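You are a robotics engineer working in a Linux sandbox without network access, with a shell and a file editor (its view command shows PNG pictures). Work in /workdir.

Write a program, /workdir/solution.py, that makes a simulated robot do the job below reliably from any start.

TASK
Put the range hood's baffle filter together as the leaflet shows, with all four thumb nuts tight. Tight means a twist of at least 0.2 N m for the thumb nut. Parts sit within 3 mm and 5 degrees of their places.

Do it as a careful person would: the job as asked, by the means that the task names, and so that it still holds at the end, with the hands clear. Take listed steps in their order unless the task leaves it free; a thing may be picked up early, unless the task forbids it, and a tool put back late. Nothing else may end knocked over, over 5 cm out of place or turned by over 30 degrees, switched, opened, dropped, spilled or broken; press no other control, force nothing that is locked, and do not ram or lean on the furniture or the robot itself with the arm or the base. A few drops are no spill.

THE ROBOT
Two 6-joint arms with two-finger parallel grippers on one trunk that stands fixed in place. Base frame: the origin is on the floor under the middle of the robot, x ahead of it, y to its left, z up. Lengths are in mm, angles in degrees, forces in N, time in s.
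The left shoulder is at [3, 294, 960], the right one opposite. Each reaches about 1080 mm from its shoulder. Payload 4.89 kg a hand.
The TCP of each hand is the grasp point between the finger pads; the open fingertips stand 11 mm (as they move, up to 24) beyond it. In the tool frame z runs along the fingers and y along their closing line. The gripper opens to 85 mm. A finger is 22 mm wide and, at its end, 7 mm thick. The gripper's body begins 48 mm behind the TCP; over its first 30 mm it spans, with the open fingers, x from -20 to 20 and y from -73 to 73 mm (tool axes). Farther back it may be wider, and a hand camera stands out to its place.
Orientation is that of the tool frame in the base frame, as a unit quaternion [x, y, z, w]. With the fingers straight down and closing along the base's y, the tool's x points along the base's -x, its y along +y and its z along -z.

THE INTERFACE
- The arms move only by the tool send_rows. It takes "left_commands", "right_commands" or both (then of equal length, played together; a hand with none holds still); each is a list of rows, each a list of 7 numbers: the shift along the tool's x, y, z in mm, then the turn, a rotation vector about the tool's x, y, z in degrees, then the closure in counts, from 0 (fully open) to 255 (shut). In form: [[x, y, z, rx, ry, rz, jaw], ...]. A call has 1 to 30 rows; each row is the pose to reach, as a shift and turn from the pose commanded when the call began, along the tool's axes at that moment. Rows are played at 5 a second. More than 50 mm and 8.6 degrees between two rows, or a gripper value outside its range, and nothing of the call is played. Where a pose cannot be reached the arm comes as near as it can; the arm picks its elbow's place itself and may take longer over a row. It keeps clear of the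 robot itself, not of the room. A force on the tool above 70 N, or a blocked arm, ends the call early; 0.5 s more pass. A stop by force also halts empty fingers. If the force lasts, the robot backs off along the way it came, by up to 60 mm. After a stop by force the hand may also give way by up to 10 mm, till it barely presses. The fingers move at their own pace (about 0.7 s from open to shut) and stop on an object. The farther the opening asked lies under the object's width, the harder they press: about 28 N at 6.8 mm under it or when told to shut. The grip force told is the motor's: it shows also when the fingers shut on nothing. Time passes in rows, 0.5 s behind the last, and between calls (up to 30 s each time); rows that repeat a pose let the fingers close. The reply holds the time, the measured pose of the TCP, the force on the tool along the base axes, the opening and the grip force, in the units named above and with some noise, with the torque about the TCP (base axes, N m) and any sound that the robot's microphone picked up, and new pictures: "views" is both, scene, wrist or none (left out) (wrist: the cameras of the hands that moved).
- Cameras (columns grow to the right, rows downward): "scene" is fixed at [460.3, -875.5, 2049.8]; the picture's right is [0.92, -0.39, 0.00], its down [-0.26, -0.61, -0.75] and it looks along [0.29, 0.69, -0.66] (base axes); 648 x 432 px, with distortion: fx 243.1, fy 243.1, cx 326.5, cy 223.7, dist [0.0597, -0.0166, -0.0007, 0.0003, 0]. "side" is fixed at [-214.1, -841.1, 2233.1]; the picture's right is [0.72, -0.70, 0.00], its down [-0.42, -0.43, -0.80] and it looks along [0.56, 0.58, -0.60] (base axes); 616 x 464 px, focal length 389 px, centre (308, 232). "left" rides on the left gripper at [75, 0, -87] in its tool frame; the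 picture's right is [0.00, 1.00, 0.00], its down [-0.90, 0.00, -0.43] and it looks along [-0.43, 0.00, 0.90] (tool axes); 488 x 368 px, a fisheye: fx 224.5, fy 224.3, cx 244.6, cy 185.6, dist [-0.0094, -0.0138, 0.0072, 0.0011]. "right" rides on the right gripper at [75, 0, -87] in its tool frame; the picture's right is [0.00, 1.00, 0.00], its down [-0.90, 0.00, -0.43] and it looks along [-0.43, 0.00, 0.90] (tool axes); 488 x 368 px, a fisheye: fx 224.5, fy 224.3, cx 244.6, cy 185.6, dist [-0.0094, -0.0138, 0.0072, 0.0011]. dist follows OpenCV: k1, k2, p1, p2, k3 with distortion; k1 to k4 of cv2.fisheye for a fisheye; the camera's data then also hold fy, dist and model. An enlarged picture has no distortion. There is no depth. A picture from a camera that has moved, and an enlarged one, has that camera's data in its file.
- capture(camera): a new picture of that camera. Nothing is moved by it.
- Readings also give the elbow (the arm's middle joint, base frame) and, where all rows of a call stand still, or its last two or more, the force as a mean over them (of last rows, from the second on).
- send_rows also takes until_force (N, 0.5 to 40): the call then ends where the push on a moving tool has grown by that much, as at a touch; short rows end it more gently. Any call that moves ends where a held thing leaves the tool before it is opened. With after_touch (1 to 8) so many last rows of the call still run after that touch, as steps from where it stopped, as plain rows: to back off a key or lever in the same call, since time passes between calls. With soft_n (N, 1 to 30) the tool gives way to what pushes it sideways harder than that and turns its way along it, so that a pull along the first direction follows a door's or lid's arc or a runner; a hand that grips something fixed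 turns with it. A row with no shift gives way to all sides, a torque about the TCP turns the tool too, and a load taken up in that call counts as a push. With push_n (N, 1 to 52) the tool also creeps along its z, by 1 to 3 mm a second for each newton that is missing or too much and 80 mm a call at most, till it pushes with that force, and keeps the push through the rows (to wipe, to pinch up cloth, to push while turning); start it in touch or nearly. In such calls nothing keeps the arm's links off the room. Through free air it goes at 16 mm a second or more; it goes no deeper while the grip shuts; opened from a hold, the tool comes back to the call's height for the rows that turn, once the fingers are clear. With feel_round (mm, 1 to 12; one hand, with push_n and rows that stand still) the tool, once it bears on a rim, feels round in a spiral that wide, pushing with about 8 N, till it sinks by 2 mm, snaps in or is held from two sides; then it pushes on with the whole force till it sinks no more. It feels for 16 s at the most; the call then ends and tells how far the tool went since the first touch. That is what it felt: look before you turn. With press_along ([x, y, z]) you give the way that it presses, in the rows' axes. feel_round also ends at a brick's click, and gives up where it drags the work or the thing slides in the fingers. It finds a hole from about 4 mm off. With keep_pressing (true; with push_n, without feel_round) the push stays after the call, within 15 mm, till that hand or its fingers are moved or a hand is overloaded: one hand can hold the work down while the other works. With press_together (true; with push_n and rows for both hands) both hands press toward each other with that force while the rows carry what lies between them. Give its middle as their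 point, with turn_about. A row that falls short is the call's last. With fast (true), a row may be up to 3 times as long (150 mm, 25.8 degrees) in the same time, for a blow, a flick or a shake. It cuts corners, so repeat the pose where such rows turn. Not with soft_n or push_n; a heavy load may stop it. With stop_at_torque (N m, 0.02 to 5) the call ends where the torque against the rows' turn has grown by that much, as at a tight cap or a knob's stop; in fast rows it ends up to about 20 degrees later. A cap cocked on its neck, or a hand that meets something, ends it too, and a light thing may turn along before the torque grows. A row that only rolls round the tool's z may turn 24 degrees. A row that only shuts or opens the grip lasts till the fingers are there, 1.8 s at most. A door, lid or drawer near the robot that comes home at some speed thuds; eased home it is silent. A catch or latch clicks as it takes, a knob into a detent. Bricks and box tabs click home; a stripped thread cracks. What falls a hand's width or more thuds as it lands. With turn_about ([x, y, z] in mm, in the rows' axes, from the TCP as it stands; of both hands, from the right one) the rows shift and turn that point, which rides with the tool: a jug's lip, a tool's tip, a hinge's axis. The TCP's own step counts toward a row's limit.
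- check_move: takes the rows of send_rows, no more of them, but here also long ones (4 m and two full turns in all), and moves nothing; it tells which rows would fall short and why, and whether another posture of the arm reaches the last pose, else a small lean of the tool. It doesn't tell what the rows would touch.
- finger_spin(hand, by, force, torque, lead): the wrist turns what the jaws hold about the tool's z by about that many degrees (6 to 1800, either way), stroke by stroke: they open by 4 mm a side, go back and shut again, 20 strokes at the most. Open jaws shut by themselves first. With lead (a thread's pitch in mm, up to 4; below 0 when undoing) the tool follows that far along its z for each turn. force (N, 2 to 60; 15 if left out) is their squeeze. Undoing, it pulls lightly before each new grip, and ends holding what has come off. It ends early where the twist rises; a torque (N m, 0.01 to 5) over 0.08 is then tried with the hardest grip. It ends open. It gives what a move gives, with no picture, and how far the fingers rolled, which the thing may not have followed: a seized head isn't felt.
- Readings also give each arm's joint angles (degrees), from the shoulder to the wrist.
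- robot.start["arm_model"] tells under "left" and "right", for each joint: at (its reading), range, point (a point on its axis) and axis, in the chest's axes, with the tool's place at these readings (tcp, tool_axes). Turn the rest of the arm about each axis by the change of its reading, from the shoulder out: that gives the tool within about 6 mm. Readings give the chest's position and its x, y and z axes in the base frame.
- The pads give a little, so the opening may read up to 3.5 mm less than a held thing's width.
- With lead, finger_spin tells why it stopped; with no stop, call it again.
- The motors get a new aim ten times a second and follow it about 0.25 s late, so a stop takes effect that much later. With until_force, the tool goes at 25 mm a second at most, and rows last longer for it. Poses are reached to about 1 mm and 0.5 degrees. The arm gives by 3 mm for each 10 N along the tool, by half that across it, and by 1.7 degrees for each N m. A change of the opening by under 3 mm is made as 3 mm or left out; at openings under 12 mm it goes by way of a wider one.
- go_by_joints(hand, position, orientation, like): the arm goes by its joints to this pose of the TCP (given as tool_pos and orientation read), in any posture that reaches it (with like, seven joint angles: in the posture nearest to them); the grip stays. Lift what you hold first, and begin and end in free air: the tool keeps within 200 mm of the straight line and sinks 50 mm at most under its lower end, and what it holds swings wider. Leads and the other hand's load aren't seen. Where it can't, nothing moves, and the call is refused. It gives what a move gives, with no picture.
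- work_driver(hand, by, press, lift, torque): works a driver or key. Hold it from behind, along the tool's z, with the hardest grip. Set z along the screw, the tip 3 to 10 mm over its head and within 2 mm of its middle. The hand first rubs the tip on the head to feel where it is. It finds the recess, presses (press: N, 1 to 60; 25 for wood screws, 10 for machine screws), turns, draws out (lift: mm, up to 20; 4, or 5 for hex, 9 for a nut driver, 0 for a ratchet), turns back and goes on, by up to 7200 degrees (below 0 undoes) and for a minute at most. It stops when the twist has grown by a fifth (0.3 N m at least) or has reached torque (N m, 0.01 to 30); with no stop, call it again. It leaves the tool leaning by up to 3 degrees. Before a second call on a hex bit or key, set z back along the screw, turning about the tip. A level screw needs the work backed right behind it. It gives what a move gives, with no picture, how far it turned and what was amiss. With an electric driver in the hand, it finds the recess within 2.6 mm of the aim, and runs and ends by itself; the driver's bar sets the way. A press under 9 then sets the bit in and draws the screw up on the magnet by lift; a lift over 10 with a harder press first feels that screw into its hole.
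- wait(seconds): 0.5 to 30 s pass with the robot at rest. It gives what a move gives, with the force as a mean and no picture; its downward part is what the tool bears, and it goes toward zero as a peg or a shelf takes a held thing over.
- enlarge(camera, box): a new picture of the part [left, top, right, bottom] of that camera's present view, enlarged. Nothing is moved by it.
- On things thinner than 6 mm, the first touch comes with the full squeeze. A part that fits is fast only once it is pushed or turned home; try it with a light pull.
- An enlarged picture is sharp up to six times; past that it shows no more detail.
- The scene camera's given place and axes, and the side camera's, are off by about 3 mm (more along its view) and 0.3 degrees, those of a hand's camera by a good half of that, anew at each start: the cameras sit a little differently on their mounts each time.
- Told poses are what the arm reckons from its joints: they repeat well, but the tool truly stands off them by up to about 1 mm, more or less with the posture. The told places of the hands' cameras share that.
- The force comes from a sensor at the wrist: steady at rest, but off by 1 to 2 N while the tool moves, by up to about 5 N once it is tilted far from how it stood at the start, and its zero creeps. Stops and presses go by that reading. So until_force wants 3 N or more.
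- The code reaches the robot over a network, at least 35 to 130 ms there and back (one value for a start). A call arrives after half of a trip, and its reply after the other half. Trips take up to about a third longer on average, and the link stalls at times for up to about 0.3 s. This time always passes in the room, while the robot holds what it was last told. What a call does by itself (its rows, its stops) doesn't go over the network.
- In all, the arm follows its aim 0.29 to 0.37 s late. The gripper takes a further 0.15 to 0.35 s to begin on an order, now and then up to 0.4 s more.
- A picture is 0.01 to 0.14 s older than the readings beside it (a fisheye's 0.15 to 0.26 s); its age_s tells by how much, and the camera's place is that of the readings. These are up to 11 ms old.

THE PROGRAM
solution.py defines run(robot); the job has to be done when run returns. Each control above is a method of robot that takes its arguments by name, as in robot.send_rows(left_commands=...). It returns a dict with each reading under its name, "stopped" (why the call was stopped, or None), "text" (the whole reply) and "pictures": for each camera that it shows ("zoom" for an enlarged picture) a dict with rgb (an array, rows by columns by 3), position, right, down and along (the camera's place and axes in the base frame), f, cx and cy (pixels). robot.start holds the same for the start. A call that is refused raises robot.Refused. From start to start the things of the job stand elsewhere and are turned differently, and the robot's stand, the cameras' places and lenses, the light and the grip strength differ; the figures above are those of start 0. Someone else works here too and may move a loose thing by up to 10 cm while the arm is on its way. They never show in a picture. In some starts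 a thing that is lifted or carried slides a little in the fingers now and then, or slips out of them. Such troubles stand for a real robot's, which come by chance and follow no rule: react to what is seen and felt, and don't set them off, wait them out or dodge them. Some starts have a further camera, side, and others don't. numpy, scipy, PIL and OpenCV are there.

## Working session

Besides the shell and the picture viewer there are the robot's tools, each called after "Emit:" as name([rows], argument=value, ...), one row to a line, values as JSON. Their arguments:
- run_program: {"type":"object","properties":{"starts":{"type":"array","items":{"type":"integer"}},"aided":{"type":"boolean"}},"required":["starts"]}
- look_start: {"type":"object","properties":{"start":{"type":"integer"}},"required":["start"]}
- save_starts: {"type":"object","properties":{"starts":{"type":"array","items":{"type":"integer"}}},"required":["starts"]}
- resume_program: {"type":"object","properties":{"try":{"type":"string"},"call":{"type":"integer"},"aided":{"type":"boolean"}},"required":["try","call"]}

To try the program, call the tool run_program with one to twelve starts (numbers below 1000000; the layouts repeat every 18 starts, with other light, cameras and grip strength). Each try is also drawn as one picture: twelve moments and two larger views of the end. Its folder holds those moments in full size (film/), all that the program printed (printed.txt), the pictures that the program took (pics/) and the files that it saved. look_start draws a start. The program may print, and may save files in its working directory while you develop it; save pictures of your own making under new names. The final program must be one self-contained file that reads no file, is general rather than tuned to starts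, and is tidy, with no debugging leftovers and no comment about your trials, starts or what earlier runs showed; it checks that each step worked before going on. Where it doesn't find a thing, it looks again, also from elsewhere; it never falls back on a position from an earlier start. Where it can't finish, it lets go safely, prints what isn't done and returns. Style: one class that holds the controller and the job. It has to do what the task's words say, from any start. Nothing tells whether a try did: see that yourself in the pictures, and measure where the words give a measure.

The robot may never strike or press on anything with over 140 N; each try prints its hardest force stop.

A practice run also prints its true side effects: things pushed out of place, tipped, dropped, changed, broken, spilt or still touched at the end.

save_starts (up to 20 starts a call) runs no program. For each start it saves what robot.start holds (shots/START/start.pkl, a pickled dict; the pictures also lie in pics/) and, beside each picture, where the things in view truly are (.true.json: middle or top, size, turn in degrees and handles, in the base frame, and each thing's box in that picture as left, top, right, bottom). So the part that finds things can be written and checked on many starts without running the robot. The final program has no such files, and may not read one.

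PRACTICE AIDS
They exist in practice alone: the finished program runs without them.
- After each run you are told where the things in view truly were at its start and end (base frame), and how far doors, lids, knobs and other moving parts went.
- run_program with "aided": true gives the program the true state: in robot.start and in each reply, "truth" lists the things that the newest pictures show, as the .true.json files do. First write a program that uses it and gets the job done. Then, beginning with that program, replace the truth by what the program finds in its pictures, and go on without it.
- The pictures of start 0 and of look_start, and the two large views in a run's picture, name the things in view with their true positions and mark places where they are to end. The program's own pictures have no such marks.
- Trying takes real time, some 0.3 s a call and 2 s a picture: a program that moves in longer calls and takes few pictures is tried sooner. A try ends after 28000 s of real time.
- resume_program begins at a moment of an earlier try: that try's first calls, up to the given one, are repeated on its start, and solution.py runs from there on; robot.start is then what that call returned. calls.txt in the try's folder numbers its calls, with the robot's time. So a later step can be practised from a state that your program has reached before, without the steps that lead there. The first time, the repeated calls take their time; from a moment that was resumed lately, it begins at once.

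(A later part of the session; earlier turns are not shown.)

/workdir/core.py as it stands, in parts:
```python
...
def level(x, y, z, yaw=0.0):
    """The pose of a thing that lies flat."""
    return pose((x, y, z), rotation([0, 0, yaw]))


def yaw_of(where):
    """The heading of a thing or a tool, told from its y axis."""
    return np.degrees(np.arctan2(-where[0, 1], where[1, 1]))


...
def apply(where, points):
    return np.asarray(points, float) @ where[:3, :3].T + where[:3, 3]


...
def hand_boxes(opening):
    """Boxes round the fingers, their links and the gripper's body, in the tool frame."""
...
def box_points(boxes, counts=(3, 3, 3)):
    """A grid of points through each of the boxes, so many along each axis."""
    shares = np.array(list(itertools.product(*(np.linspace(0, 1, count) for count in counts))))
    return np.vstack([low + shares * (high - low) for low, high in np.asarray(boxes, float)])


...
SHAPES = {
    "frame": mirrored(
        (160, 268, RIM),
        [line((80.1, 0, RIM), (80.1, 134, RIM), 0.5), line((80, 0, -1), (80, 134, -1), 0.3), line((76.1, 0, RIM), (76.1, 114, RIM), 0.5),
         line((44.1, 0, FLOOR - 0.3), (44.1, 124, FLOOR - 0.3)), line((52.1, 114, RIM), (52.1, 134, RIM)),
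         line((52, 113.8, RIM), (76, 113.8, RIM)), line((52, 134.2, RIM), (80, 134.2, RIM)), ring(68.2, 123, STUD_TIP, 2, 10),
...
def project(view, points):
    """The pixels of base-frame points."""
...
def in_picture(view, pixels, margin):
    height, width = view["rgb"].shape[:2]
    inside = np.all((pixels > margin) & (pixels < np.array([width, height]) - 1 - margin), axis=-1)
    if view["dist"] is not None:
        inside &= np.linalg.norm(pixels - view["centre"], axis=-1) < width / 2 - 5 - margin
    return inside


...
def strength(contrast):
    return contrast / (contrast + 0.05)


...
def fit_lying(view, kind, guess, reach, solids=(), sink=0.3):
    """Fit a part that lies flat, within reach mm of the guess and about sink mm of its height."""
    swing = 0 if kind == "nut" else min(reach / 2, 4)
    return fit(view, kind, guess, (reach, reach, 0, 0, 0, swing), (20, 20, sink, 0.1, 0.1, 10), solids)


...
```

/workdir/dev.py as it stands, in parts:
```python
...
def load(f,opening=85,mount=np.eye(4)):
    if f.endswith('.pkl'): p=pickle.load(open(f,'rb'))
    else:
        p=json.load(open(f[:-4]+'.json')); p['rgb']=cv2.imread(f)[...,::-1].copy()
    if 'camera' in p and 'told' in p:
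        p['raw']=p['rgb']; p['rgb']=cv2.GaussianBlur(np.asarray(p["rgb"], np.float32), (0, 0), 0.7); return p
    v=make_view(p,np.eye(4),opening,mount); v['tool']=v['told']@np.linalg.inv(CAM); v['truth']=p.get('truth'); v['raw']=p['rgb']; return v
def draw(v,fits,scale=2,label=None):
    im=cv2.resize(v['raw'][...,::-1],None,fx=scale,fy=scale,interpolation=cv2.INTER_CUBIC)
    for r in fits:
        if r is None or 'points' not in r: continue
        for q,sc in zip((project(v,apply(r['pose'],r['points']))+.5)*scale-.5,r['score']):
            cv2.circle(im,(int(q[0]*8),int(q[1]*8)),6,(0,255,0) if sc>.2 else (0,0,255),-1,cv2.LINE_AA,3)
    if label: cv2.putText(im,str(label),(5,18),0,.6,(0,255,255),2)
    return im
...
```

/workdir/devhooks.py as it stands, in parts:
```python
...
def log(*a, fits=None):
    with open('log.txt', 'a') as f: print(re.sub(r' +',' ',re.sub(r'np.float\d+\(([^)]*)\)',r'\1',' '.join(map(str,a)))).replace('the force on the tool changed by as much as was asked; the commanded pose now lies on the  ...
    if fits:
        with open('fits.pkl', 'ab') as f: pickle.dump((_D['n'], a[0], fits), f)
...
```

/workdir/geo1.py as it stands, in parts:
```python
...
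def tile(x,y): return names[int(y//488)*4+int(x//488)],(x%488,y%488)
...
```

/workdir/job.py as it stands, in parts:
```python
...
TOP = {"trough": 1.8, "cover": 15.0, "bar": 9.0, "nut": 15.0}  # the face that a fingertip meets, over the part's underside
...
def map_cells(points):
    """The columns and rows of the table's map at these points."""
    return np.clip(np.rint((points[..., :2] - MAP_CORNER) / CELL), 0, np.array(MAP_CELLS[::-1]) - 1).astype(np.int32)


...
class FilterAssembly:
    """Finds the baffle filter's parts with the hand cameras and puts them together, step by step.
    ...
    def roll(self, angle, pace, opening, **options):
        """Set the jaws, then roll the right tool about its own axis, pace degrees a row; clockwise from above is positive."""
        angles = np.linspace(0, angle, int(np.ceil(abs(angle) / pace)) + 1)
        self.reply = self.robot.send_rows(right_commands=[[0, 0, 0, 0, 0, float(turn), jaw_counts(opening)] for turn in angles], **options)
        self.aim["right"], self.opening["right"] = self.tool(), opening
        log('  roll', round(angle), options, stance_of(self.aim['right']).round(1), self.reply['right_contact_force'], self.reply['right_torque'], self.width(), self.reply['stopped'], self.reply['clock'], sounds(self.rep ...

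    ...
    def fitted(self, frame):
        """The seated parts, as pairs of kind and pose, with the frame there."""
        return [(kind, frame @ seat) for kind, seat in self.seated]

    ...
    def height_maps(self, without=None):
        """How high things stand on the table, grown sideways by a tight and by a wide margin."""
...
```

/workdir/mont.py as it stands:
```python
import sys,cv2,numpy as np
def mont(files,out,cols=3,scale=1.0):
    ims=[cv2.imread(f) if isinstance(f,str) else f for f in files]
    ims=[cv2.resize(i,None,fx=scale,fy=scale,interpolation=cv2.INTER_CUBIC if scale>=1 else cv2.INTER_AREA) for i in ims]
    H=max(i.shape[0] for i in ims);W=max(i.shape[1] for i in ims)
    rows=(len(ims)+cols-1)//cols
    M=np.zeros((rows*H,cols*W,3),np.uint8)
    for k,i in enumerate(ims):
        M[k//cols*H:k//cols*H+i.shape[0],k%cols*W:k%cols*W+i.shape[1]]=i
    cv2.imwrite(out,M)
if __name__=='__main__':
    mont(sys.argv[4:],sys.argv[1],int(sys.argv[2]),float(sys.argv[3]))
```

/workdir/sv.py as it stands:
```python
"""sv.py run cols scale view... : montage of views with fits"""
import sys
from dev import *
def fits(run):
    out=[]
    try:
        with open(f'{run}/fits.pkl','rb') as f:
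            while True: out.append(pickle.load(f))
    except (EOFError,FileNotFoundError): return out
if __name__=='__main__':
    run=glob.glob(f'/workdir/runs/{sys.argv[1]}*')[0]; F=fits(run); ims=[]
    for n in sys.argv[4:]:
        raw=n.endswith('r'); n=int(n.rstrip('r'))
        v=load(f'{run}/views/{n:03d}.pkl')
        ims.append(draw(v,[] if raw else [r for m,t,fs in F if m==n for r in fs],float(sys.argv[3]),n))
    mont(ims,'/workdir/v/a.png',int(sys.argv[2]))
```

View /workdir/v/a.png

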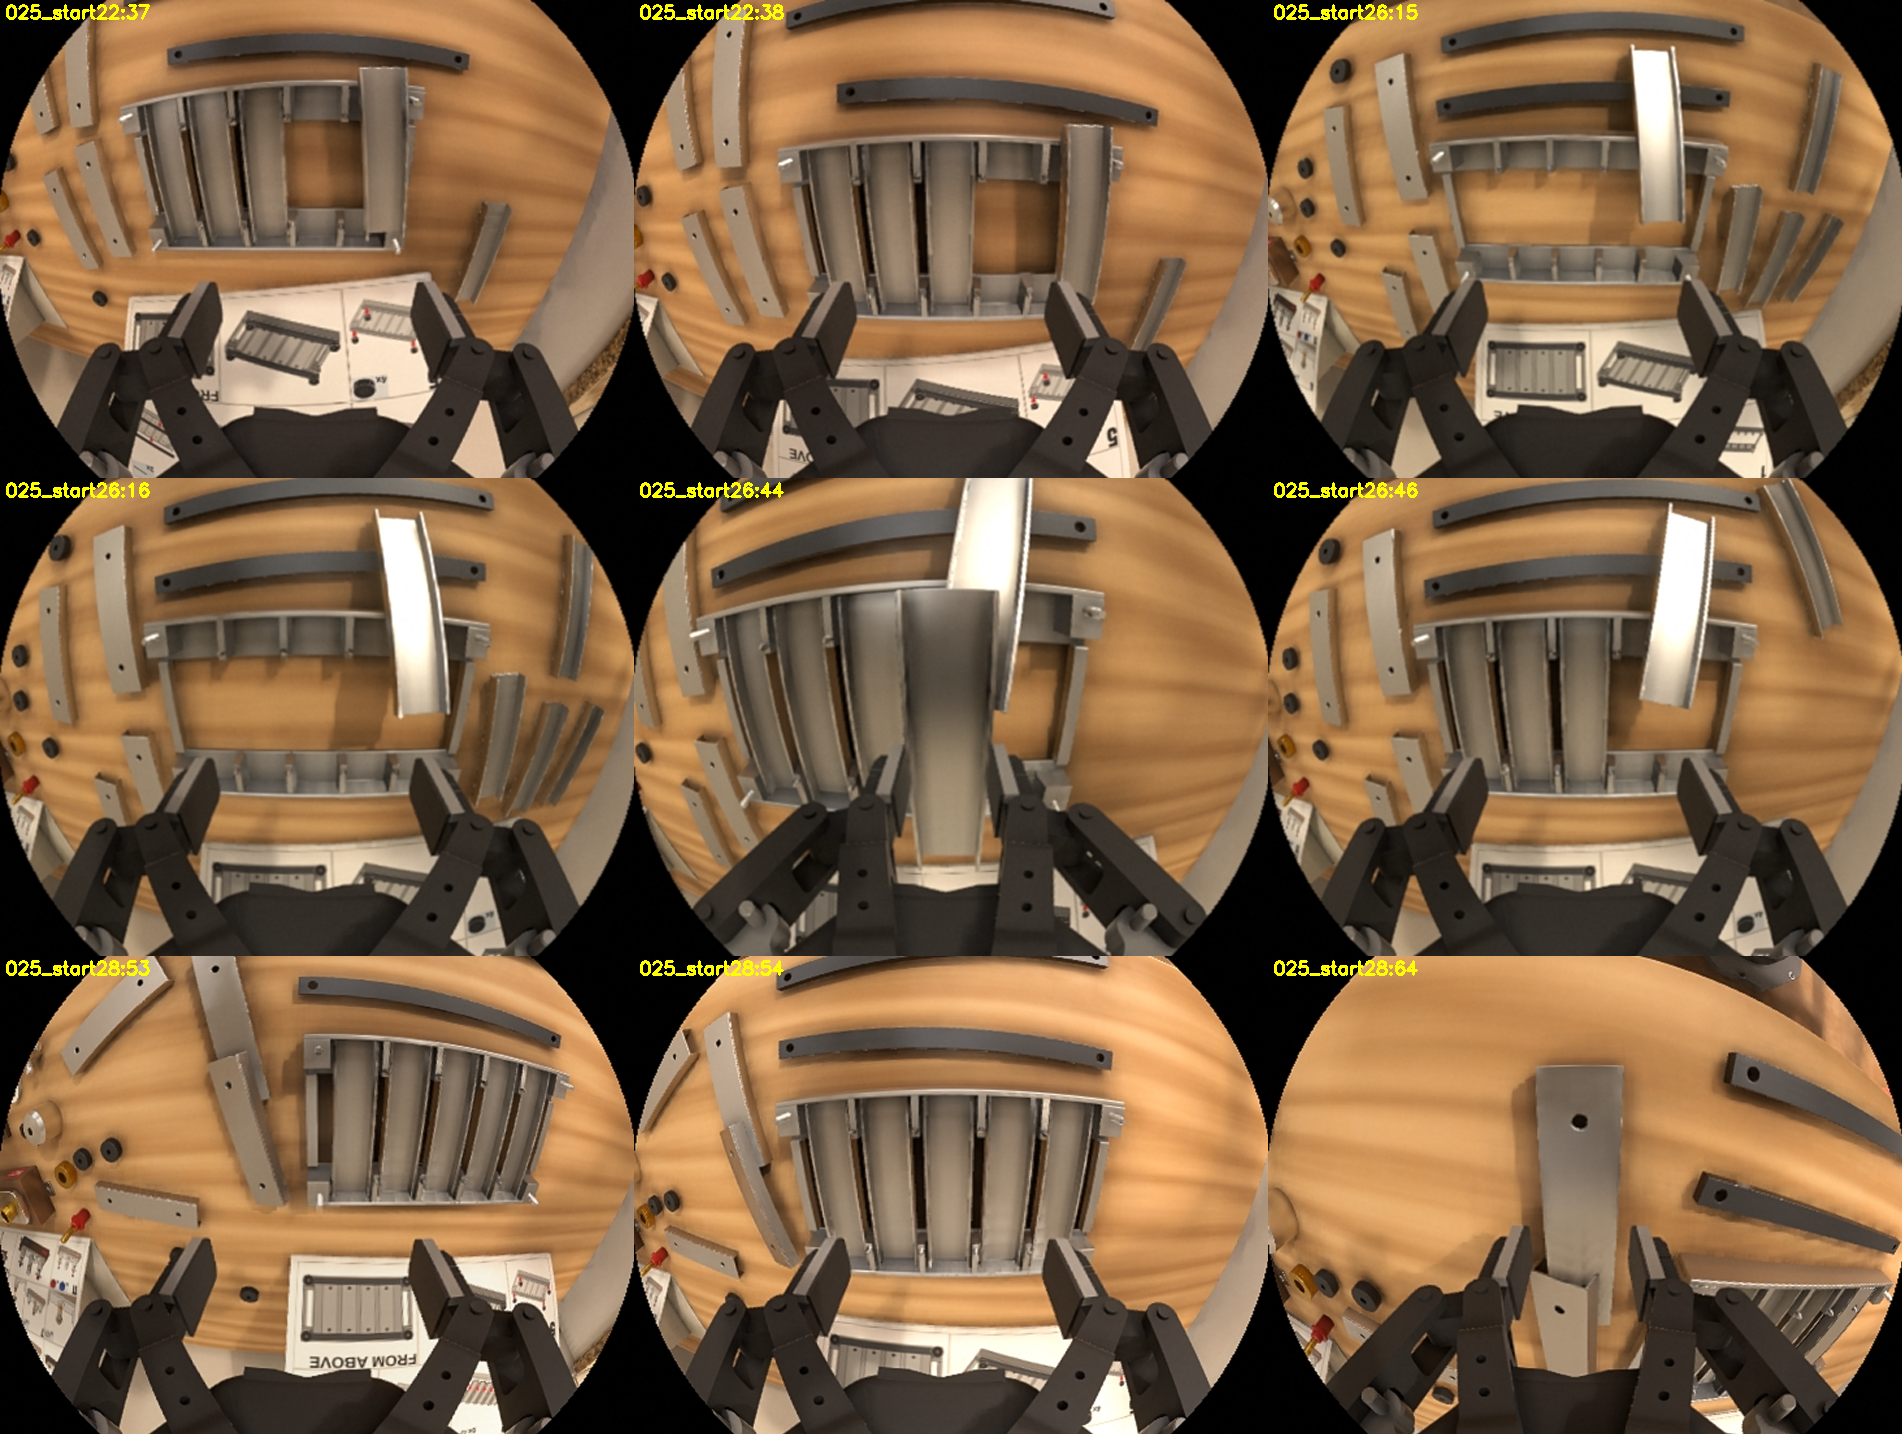

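```bash
cd /workdir && python3 an6.py 025 v | grep -E "^(21|27|30) nut|^31 bar|^24 bar" | cut -c1-170; for s in 21 27 30 31; do grep -B2 -A0 -E "^insert (nut|bar)" runs/025_start$s/log.txt | grep -E "^insert|TOUCH" | sed 's/; the commanded.*//' | cut -c1-170 | grep -B1 -E "short (7|8|9|1[0-9])" ; done; grep "CHECKPOINT 11" runs/025_start24/log.txt
```

```text
21 nut v96 q0.7 meas [ 0.5 -0.4 -0.8] true [ 0.5 -1.   1. ] | [ 0.3 -0.4  0.4] t0 | [ 0.5 -0.6  0.2] t0
21 nut v103 q0.7 meas [ 0.8 -0.1 -0.6] true [ 0.7 -0.4  0.3] | [ 0.7 -1.   0.8] t0 | [ 1.  -0.6 -0. ] t0
21 nut v110 q0.69 meas [ 0.4 -0.3 -1.4] true [ 1.  -0.5  0.1] | [ 1.1 -0.8  0.6] t0 | [ 0.1 -0.1  0.7] t0
21 nut v117 q0.68 meas [-0.1 -0.  -0.3] true [-0.4 -0.9  1. ] | [ 0.  -0.   1.3] t0 | [ 0.1 -0.6  0.9] t0
21 nut v124 q0.69 meas [ 1.1  0.5 -0.7] true [ 1.3 -0.1  0.3] | [1.2 0.3 0. ] t1 | [ 0.6 -0.6  0.8] t0
24 bar v84 q0.75 meas [ 0.2  0.1 -1.8] true [0.9 0.2 0.8] | [0.9 0.6 2. ] t0 | [0.6 0.3 2.3] t0
24 bar v92 q0.72 meas [-0.3  0.  -1.7] true [ 0.8 -0.1 -0.2] | [0.4 0.7 0.2] t0 | [0.1 0.6 0.1] t0
27 nut v92 q0.68 meas [ 1.2  0.1 -0.6] true [ 1.  -0.2  1.1] | [0.9 0.6 1.1] t1 | [0.9 0.8 1.2] t1
27 nut v99 q0.67 meas [ 0.3  0.  -0.6] true [1.  0.6 1.2] | [1.  0.3 0.8] t1 | [0.7 0.6 0.9] t1
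27 nut v106 q0.67 meas [ 0.8 -0.1 -0.6] true [ 0.6 -0.3  0.7] | [0.8 0.5 1.4] t1 | [0.  0.  0.8] t1
27 nut v113 q0.65 meas [ 0.8 -0.6 -0.8] true [ 1.3 -0.4  1. ] | [ 0.7 -0.7  1.1] t1 | [ 1.1 -0.2  1.2] t1
27 nut v120 q0.64 meas [ 0.8 -0.1 -0. ] true [0.5 0.6 0.9] | [ 0.6 -0.1  1.1] t1 | [0.7 0.1 1. ] t1
27 nut v127 q0.66 meas [ 0.5  0.  -0.7] true [0.4 0.5 0.9]
27 nut v131 q0.69 meas [ 0.8 -0.  -0.3] true [0.6 0.4 0.9] | [0.6 0.5 0.4] t1 | [ 1.2 -0.   0.7] t1
30 nut v96 q0.62 meas [ 0.9 -0.4 -0.6] true [ 0.7 -0.9  0.2] | [0.9 0.2 0.2] t1 | [ 0.4 -0.4  0.7] t0
30 nut v103 q0.63 meas [ 1.  -0.3 -1.3] true [ 0.3 -0.7  0.5] | [ 0.3 -0.5  0.2] t1 | [0.9 0.1 1.1] t1
30 nut v110 q0.65 meas [ 1.  -0.3 -1.4] true [ 0.5 -0.9  0.8] | [-0.8 -0.1  2.1] t0 | [-0.5 -0.3  1.5] t0
30 nut v117 q0.62 meas [ 1.7 -0.1 -1.7] true [ 1.  -0.4  0.6] | [-1.3  0.1  2.6] t1 | [-1.2  0.4  2.8] t1
30 nut v124 q0.56 meas [ 0.5 -0.1 -0.2] true [ 0.6 -0.2  0.4]
30 nut v128 q0.63 meas [ 1.3 -0.2 -1. ] true [ 0.2 -0.4  1.4] | [ 0.4 -0.6  0.5] t1 | [ 0.5 -0.7  0.5] t1
31 bar v82 q0.69 meas [-0.5  0.3  0.2] true [ 0.   0.5 -4. ] | [-0.2  0.2 -4.1] t3 | [ 0.3  0.9 -3.7] t3
31 bar v89 q0.77 meas [-0.3  0.  -0.4] true [ 0.4 -0.2 -0.5] | [-0.3  0.6 -0.8] t0 | [-0.4 -0.3 -0.7] t0
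31 bar v96 q0.78 meas [ 0.4  0.4 -1. ] true [ 0.8  0.2 -0.7] | [ 0.6 -0.2 -0.8] t0 | [ 0.6  0.3 -0.3] t0
 move right [736.9 -31.9 798.9 87.9 0.1] miss [ 0.69 0.03 -12.3 0. 0.24 0.13] F [-0.2, -0.9, 0.7] T [0.0, 0.03, 0.0] w 26.9 20.8 stopped in row 11 (right hand): TOUCH 106
insert nut gap 0 short 8.3 [ 0.7 -0.01 -8.3 -0.24 0.24 0.12]
 move right [875.1 -61.2 798.3 91.1 0.3] miss [ -0.27 -0.4 -12.4 -0.16 -0. 0.1 ] F [0.5, -1.2, -0.2] T [0.08, 0.11, 0.02] w 26.4 33.1 stopped in row 10 (right hand): TOUC
insert nut gap 0 short 8.4 [-0.25 -0.45 -8.4 -0.48 -0. 0.1 ]
--
 move right [740.2 -73.5 798.8 90.8 0.1] miss [ -0.02 -0.39 -13. -0.32 -0.01 -0.29] F [-0.2, -3.0, 0.5] T [0.31, 0.1, 0.01] w 26.8 32.5 stopped in row 9 (right hand): TOU
insert nut gap 0 short 9.0 [-0.01 -0.38 -9. -0.26 -0.01 -0.3 ]
 move right [739.5 -74.5 798.4 90.6 -0.1] miss [ 0.4 0.04 -11.6 -0. 0.08 0.09] F [-1.0, -3.2, -0.8] T [0.31, -0.07, 0.0] w 26.8 32.0 stopped in row 10 (right hand): TOUCH
insert nut gap 0 short 7.6 [ 0.39 0.05 -7.6 0.08 0.08 0.09]
 move right [889.8 -64.4 798.7 84.4 -0.2] miss [ -0.29 -0.08 -12.6 -0.07 0. -0.04] F [0.0, -0.7, 2.1] T [-0.03, 0.01, -0.02] w 26.8 35.1 stopped in row 11 (right hand): T
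insert nut gap 0 short 8.6 [-0.31 -0.06 -8.6 0.01 0. -0.04]
 move right [ 785.3 -219. 789.1 86.1 -0.2] miss [ 0.1 0.27 -17.3 0.01 -0.08 0.01] F [-0.3, -0.2, -1.4] T [0.02, -0.03, -0.03] w 15.9 22.0 stopped in row 13 (right hand): 
insert bar gap 0 short 13.3 [ 0.09 0.25 -13.3 -0.07 -0.08 0.01]
CHECKPOINT 11 clock 734.9 [('cover', 813, -184, 0.75), ('nut', 789, -666, 0.61), ('nut', 819, -446, 0.99), ('nut', 699, -448, 0.99), ('nut', 628, -527, 0.97), ('nut', 605, -353, 0.79)]
```

```bash
cd /workdir && cat > an7.py <<'EOF'
"""in-grip table fit: error by sink"""
import sys,glob,re
from dev import *
from sv import fits
R={}
for run in sorted(glob.glob(f'/workdir/runs/{sys.argv[1]}*')):
    view=0;prev=None
    F={(n,t.strip()):fs[0] for n,t,fs in fits(run)}
    for l in open(run+'/log.txt'):
        w=l.split()
        if not w: continue
        if w[0]=='view': view=int(w[1])
        if w[0]=='pick': kind=w[1];cnt=0
        if w[0]=='under':
            cnt+=1
            if cnt!=2: continue
            v=load(f'{run}/views/{view:03d}.pkl'); p=F[(view,'under')]['pose']
            t=min(v['truth'],key=lambda t:np.linalg.norm(np.array(t['centre'][:2])-p[:2,3]))
            if t['tilt']>1: continue
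            g=level(*p[:2,3],v['table'],yaw_of(p)); e=[]
            for sink in (2,.3,.05):
                f=fit_lying(v,kind,g,2,sink=sink)
                e+=[*(g[:2,:2].T@(np.array(t['centre'][:2])-f['pose'][:2,3])),f['pose'][2,3]-v['table']]
            R.setdefault(kind,[]).append(e)
for k,e in R.items():
    e=np.array(e); print(k,len(e),'mean',e.mean(0).round(2),'sd',e.std(0).round(2))
EOF
python3 an7.py 025
```

```text
trough 79 mean [ 0.17 -0.21  0.55  0.15 -0.2   0.44  0.1  -0.2   0.05] sd [0.68 0.53 0.22 0.68 0.53 0.19 0.67 0.53 0.02]
cover 40 mean [ 0.65 -0.22  0.53  0.63 -0.21  0.36  0.57 -0.21  0.03] sd [0.51 0.55 0.27 0.51 0.55 0.19 0.53 0.55 0.02]
bar 20 mean [ 0.39 -0.03 -0.53  0.34 -0.03 -0.09  0.33 -0.03 -0.  ] sd [0.45 0.45 0.37 0.46 0.45 0.05 0.46 0.45 0.  ]
nut 41 mean [ 0.54 -0.19  0.6   0.18 -0.19  0.12  0.09 -0.19  0.  ] sd [0.58 0.43 0.43 0.6  0.42 0.08 0.62 0.42 0.  ]
```

```bash
cd /workdir && cat > fall.py <<'EOF'

# ---------------------------------------------------------------- finding a part that has fallen on other things

DIRECTIONS = 12


def poses_of(states):
    """Poses from rows of x, y, z, yaw, tilt and roll."""
    poses = np.tile(np.eye(4), (len(states), 1, 1))
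    poses[:, :3, :3] = Rotation.from_euler("ZYX", states[:, 3:], degrees=True).as_matrix()
    poses[:, :3, 3] = states[:, :3]
    return poses


def rim_of(kind):
    """Points round a part's upper edges, the weights of the pieces between them, and points on its plain face."""
    length, width, height = SHAPES[kind]["size"] * (0.5, 0.5, 1)
    face = TOP[kind]
    side = np.linspace((-length, width, height), (length, width, height), 13)
    end = np.linspace((length, width, face), (length, -width, face), 5)
    half = np.vstack([side, end])
    weights = np.r_[np.ones(12), 0, np.full(4, 2.0), 0]
    points = np.vstack([half, half * (-1, -1, 1), half[:1]])
    plain = [(x * (length - 6), y * width, face) for x in (-1, -0.85, -0.3, 0, 0.3, 0.85, 1) for y in (-0.45, 0.45)]
    return points, np.tile(weights, 2) / (2 * weights.sum()), np.array(plain)


def edge_maps(view, spread):
    """The strength of the picture's edges for each direction, spread over so many pixels; and last, for any direction."""
    light = view["rgb"].mean(2)
    slopes = np.array([np.gradient(channel) for channel in (light, view["rgb"][..., 0] - view["rgb"][..., 2])]) / (cv2.blur(light, (9, 9)) + 30)
    angles = np.arange(DIRECTIONS) * np.pi / DIRECTIONS
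    across = np.array([np.hypot(*(slopes[:, 0] * np.cos(angle) - slopes[:, 1] * np.sin(angle))) for angle in angles])
    maps = strength(across) - 0.5 * strength(np.roll(across, DIRECTIONS // 2, axis=0))
    disc = cv2.getStructuringElement(cv2.MORPH_ELLIPSE, (2 * spread + 1,) * 2)
    maps = [cv2.GaussianBlur(cv2.dilate(one.astype(np.float32), disc), (0, 0), 0.5 + spread / 2) for one in maps]
    maps = np.array([*maps, cv2.GaussianBlur(strength(across.max(0)).astype(np.float32), (0, 0), 1.5)])
    hidden = np.zeros(light.shape, np.uint8)
    for box in hand_boxes(view["opening"]):
        corners = project(view, apply(view["tool"], box_points([box])))
        cv2.fillConvexPoly(hidden, cv2.convexHull(corners.astype(np.int32)), 1)
    maps[:, (hidden > 0) | ~in_picture(view, np.stack(np.indices(light.shape)[::-1], -1), 2)] = 0.2
    return maps


def rim_scores(views, maps, kind, states):
    """For each state of a part, how well the pictures show its rim round a plain face."""
    rim, weights, plain = rim_of(kind)
    poses = poses_of(states)
    points = np.vstack([rim, plain]) @ poses[:, :3, :3].transpose(0, 2, 1) + poses[:, None, :3, 3]
    total = 0
    for view, edges in zip(views, maps):
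        pixels = project(view, points)
        ahead, behind = pixels[:, 1:len(rim)], pixels[:, :len(rim) - 1]
        direction = np.rint(np.arctan2(*(ahead - behind).T[::-1]).T * DIRECTIONS / np.pi).astype(int) % DIRECTIONS
        spots = np.concatenate([(ahead + behind) / 2, pixels[:, len(rim):]], 1)
        column, row = np.clip(np.rint(spots), 0, np.array(edges.shape[:0:-1]) - 1).astype(int).transpose(2, 0, 1)
        values = edges[np.pad(direction, ((0, 0), (0, len(plain))), constant_values=DIRECTIONS), row, column]
        total += values @ np.r_[weights, np.full(len(plain), -0.5 / len(plain))]
    return total / len(views)


def resting(kind, places, ground):
    """States of a part laid at these places (x, y, yaw) on the highest things under it; ground gives their heights."""
    along = np.linspace(-1, 1, 12) * (SHAPES[kind]["size"][0] / 2 - 15)
    heading = np.radians(places[:, 2:])
    heights = ground(np.stack([places[:, :1] + along * np.cos(heading), places[:, 1:2] + along * np.sin(heading)], -1))
    near, far = np.array(list(itertools.product(range(6), range(6, 12)))).T
    slopes = (heights[:, far] - heights[:, near]) / (along[far] - along[near])
    middles = heights[:, near] - slopes * along[near]
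    rows, best = np.arange(len(places)), middles.argmax(1)
    return np.c_[places[:, :2], middles[rows, best], places[:, 2], -np.degrees(np.arctan(slopes[rows, best])), np.zeros(len(places))]


def find_fallen(views, kind, middle, radius, ground, known):
    """The best pose for a part that rests within radius of the middle, other than those of the known ones; and its score."""
    offsets = np.arange(-radius, radius + 1, 4.0)
    places = np.stack(np.meshgrid(offsets, offsets, np.arange(-90, 90, 3.0)), -1).reshape(-1, 3)
    states = resting(kind, places[np.hypot(*places[:, :2].T) <= radius] + (*middle[:2], 0), ground)
    maps = [edge_maps(view, 2) for view in views]
    scores = np.concatenate([rim_scores(views, maps, kind, some) for some in np.array_split(states, 40)])
    order = np.argsort(-scores)[:3000]
    states = states[order[np.sort(np.unique(np.rint(states[order][:, [0, 1, 3]] / 9), axis=0, return_index=True)[1])[:150]]]
    chance = np.random.default_rng(0)
    for spread, sizes in ((2, (1, 1, 1, 0.7, 0.7)), (1, (0.6, 0.5, 0.5, 0.4, 0.4)), (0, (0.3, 0.25, 0.2, 0.15, 0.1, 0.1))):
        maps = [edge_maps(view, spread) for view in views]
        for size in sizes:
            steps = chance.normal(size=(len(states), 60, 6)) * (chance.random((len(states), 60, 6)) < 0.6) * (3, 3, 5, 2, 4, 8) * size
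            steps[:, 0] = 0
            trials = states[:, None] + steps
            scores = rim_scores(views, maps, kind, trials.reshape(-1, 6)).reshape(len(states), -1)
            for where in known:
                scores[np.linalg.norm(trials[..., :3] - where[:3, 3], axis=-1) < 9] = -1
            states, scores = trials[np.arange(len(states)), scores.argmax(1)], scores.max(1)
    order = np.argsort(-scores)
    return states[order], scores[order]
EOF
cat > t6.py <<'EOF'
import sys,time
from dev import *
src=open('job.py').read(); exec(src.replace('#DEV',''))
exec(open('fall.py').read())
def case(run,ns,kind,mid,state):
    views=[load(f'runs/{run}/views/{n:03d}.pkl') for n in ns]
    job=FilterAssembly.__new__(FilterAssembly); job.__dict__.update(pickle.load(open(f'runs/{run}/state{state}.pkl','rb')))
    job.frame=views[-1]['frame']
    wide=job.height_maps()[1]
    ground=lambda p: job.table+wide[tuple(np.moveaxis(map_cells(p),-1,0)[::-1])]
    known=[w for k,w in job.fitted(job.frame)]+[p['pose'] for p in job.loose]
    t=time.time(); st,sc=find_fallen(views,kind,np.array(mid),130,ground,known); print(run,round(time.time()-t,1),'s')
    T=[t for t in views[0]['truth'] if kind in t['name'] and np.linalg.norm(np.array(t['centre'][:2])-mid)<100]
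    print([(t['centre'],t['yaw'],t['tilt']) for t in T])
    shown=[]
    for s,c in zip(st,sc):
        if all(np.linalg.norm(s[:2]-o[:2])>8 for o in shown) and len(shown)<4: shown.append(s); print(s.round(1),round(c,3))
    ims=[]
    for v in views:
        im=draw(v,[],1.3); P=project(v,apply(poses_of(st[:1])[0],rim_of(kind)[0]))*1.3
        cv2.polylines(im,[(P*8).astype(np.int32)],False,(0,255,0),1,cv2.LINE_AA,3); ims.append(im)
    return ims
if __name__=='__main__':
    ims=case('025_start22',(37,38),'trough',(845,-83),3)+case('025_start26',(15,16),'trough',(745,-100),0)+case('025_start28',(53,54),'cover',(830,-360),5)
    mont(ims,'v/a.png',3)
EOF
python3 t6.py
```

```text
025_start22 4.3 s
[([843.0, -74.0, 774.0], 95.0, 0), ([861.0, -176.0, 752.0], -90.0, 0)]
[ 860.1 -216.4  760.4    1.4   -4.2    4.5] 0.434
[ 860.3 -176.7  753.7    0.9  -10.3   -7.9] 0.429
[841.9 -76.4 765.9   4.6  -2.1  -6.5] 0.407
[ 760.3 -173.5  777.1   89.1   -1.5    4.6] 0.318
025_start26 4.0 s
[([731.0, -82.0, 772.0], -87.0, 19)]
[735.  -81.  764.7   4.1 -17.7   1.4] 0.535
[728.4 -88.4 779.    4.4 -16.4  -8.8] 0.456
[ 675.9 -175.4  736.3  -89.     8.2   -0.4] 0.378
[716.7 -81.9 754.8   6.1  -9.2  -0.5] 0.348
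025_start28 3.8 s
[([824.0, -375.0, 755.0], -78.0, 26)]
[ 822.5 -370.1  748.6   10.9    1.6   27.2] 0.409
[ 817.4 -234.7  735.6    1.4  -13.7    5.7] 0.382
[ 812.5 -283.4  752.7    0.9   -0.4   -6.1] 0.375
[ 801.8 -252.1  787.9    2.9   13.3    5.3] 0.325
```

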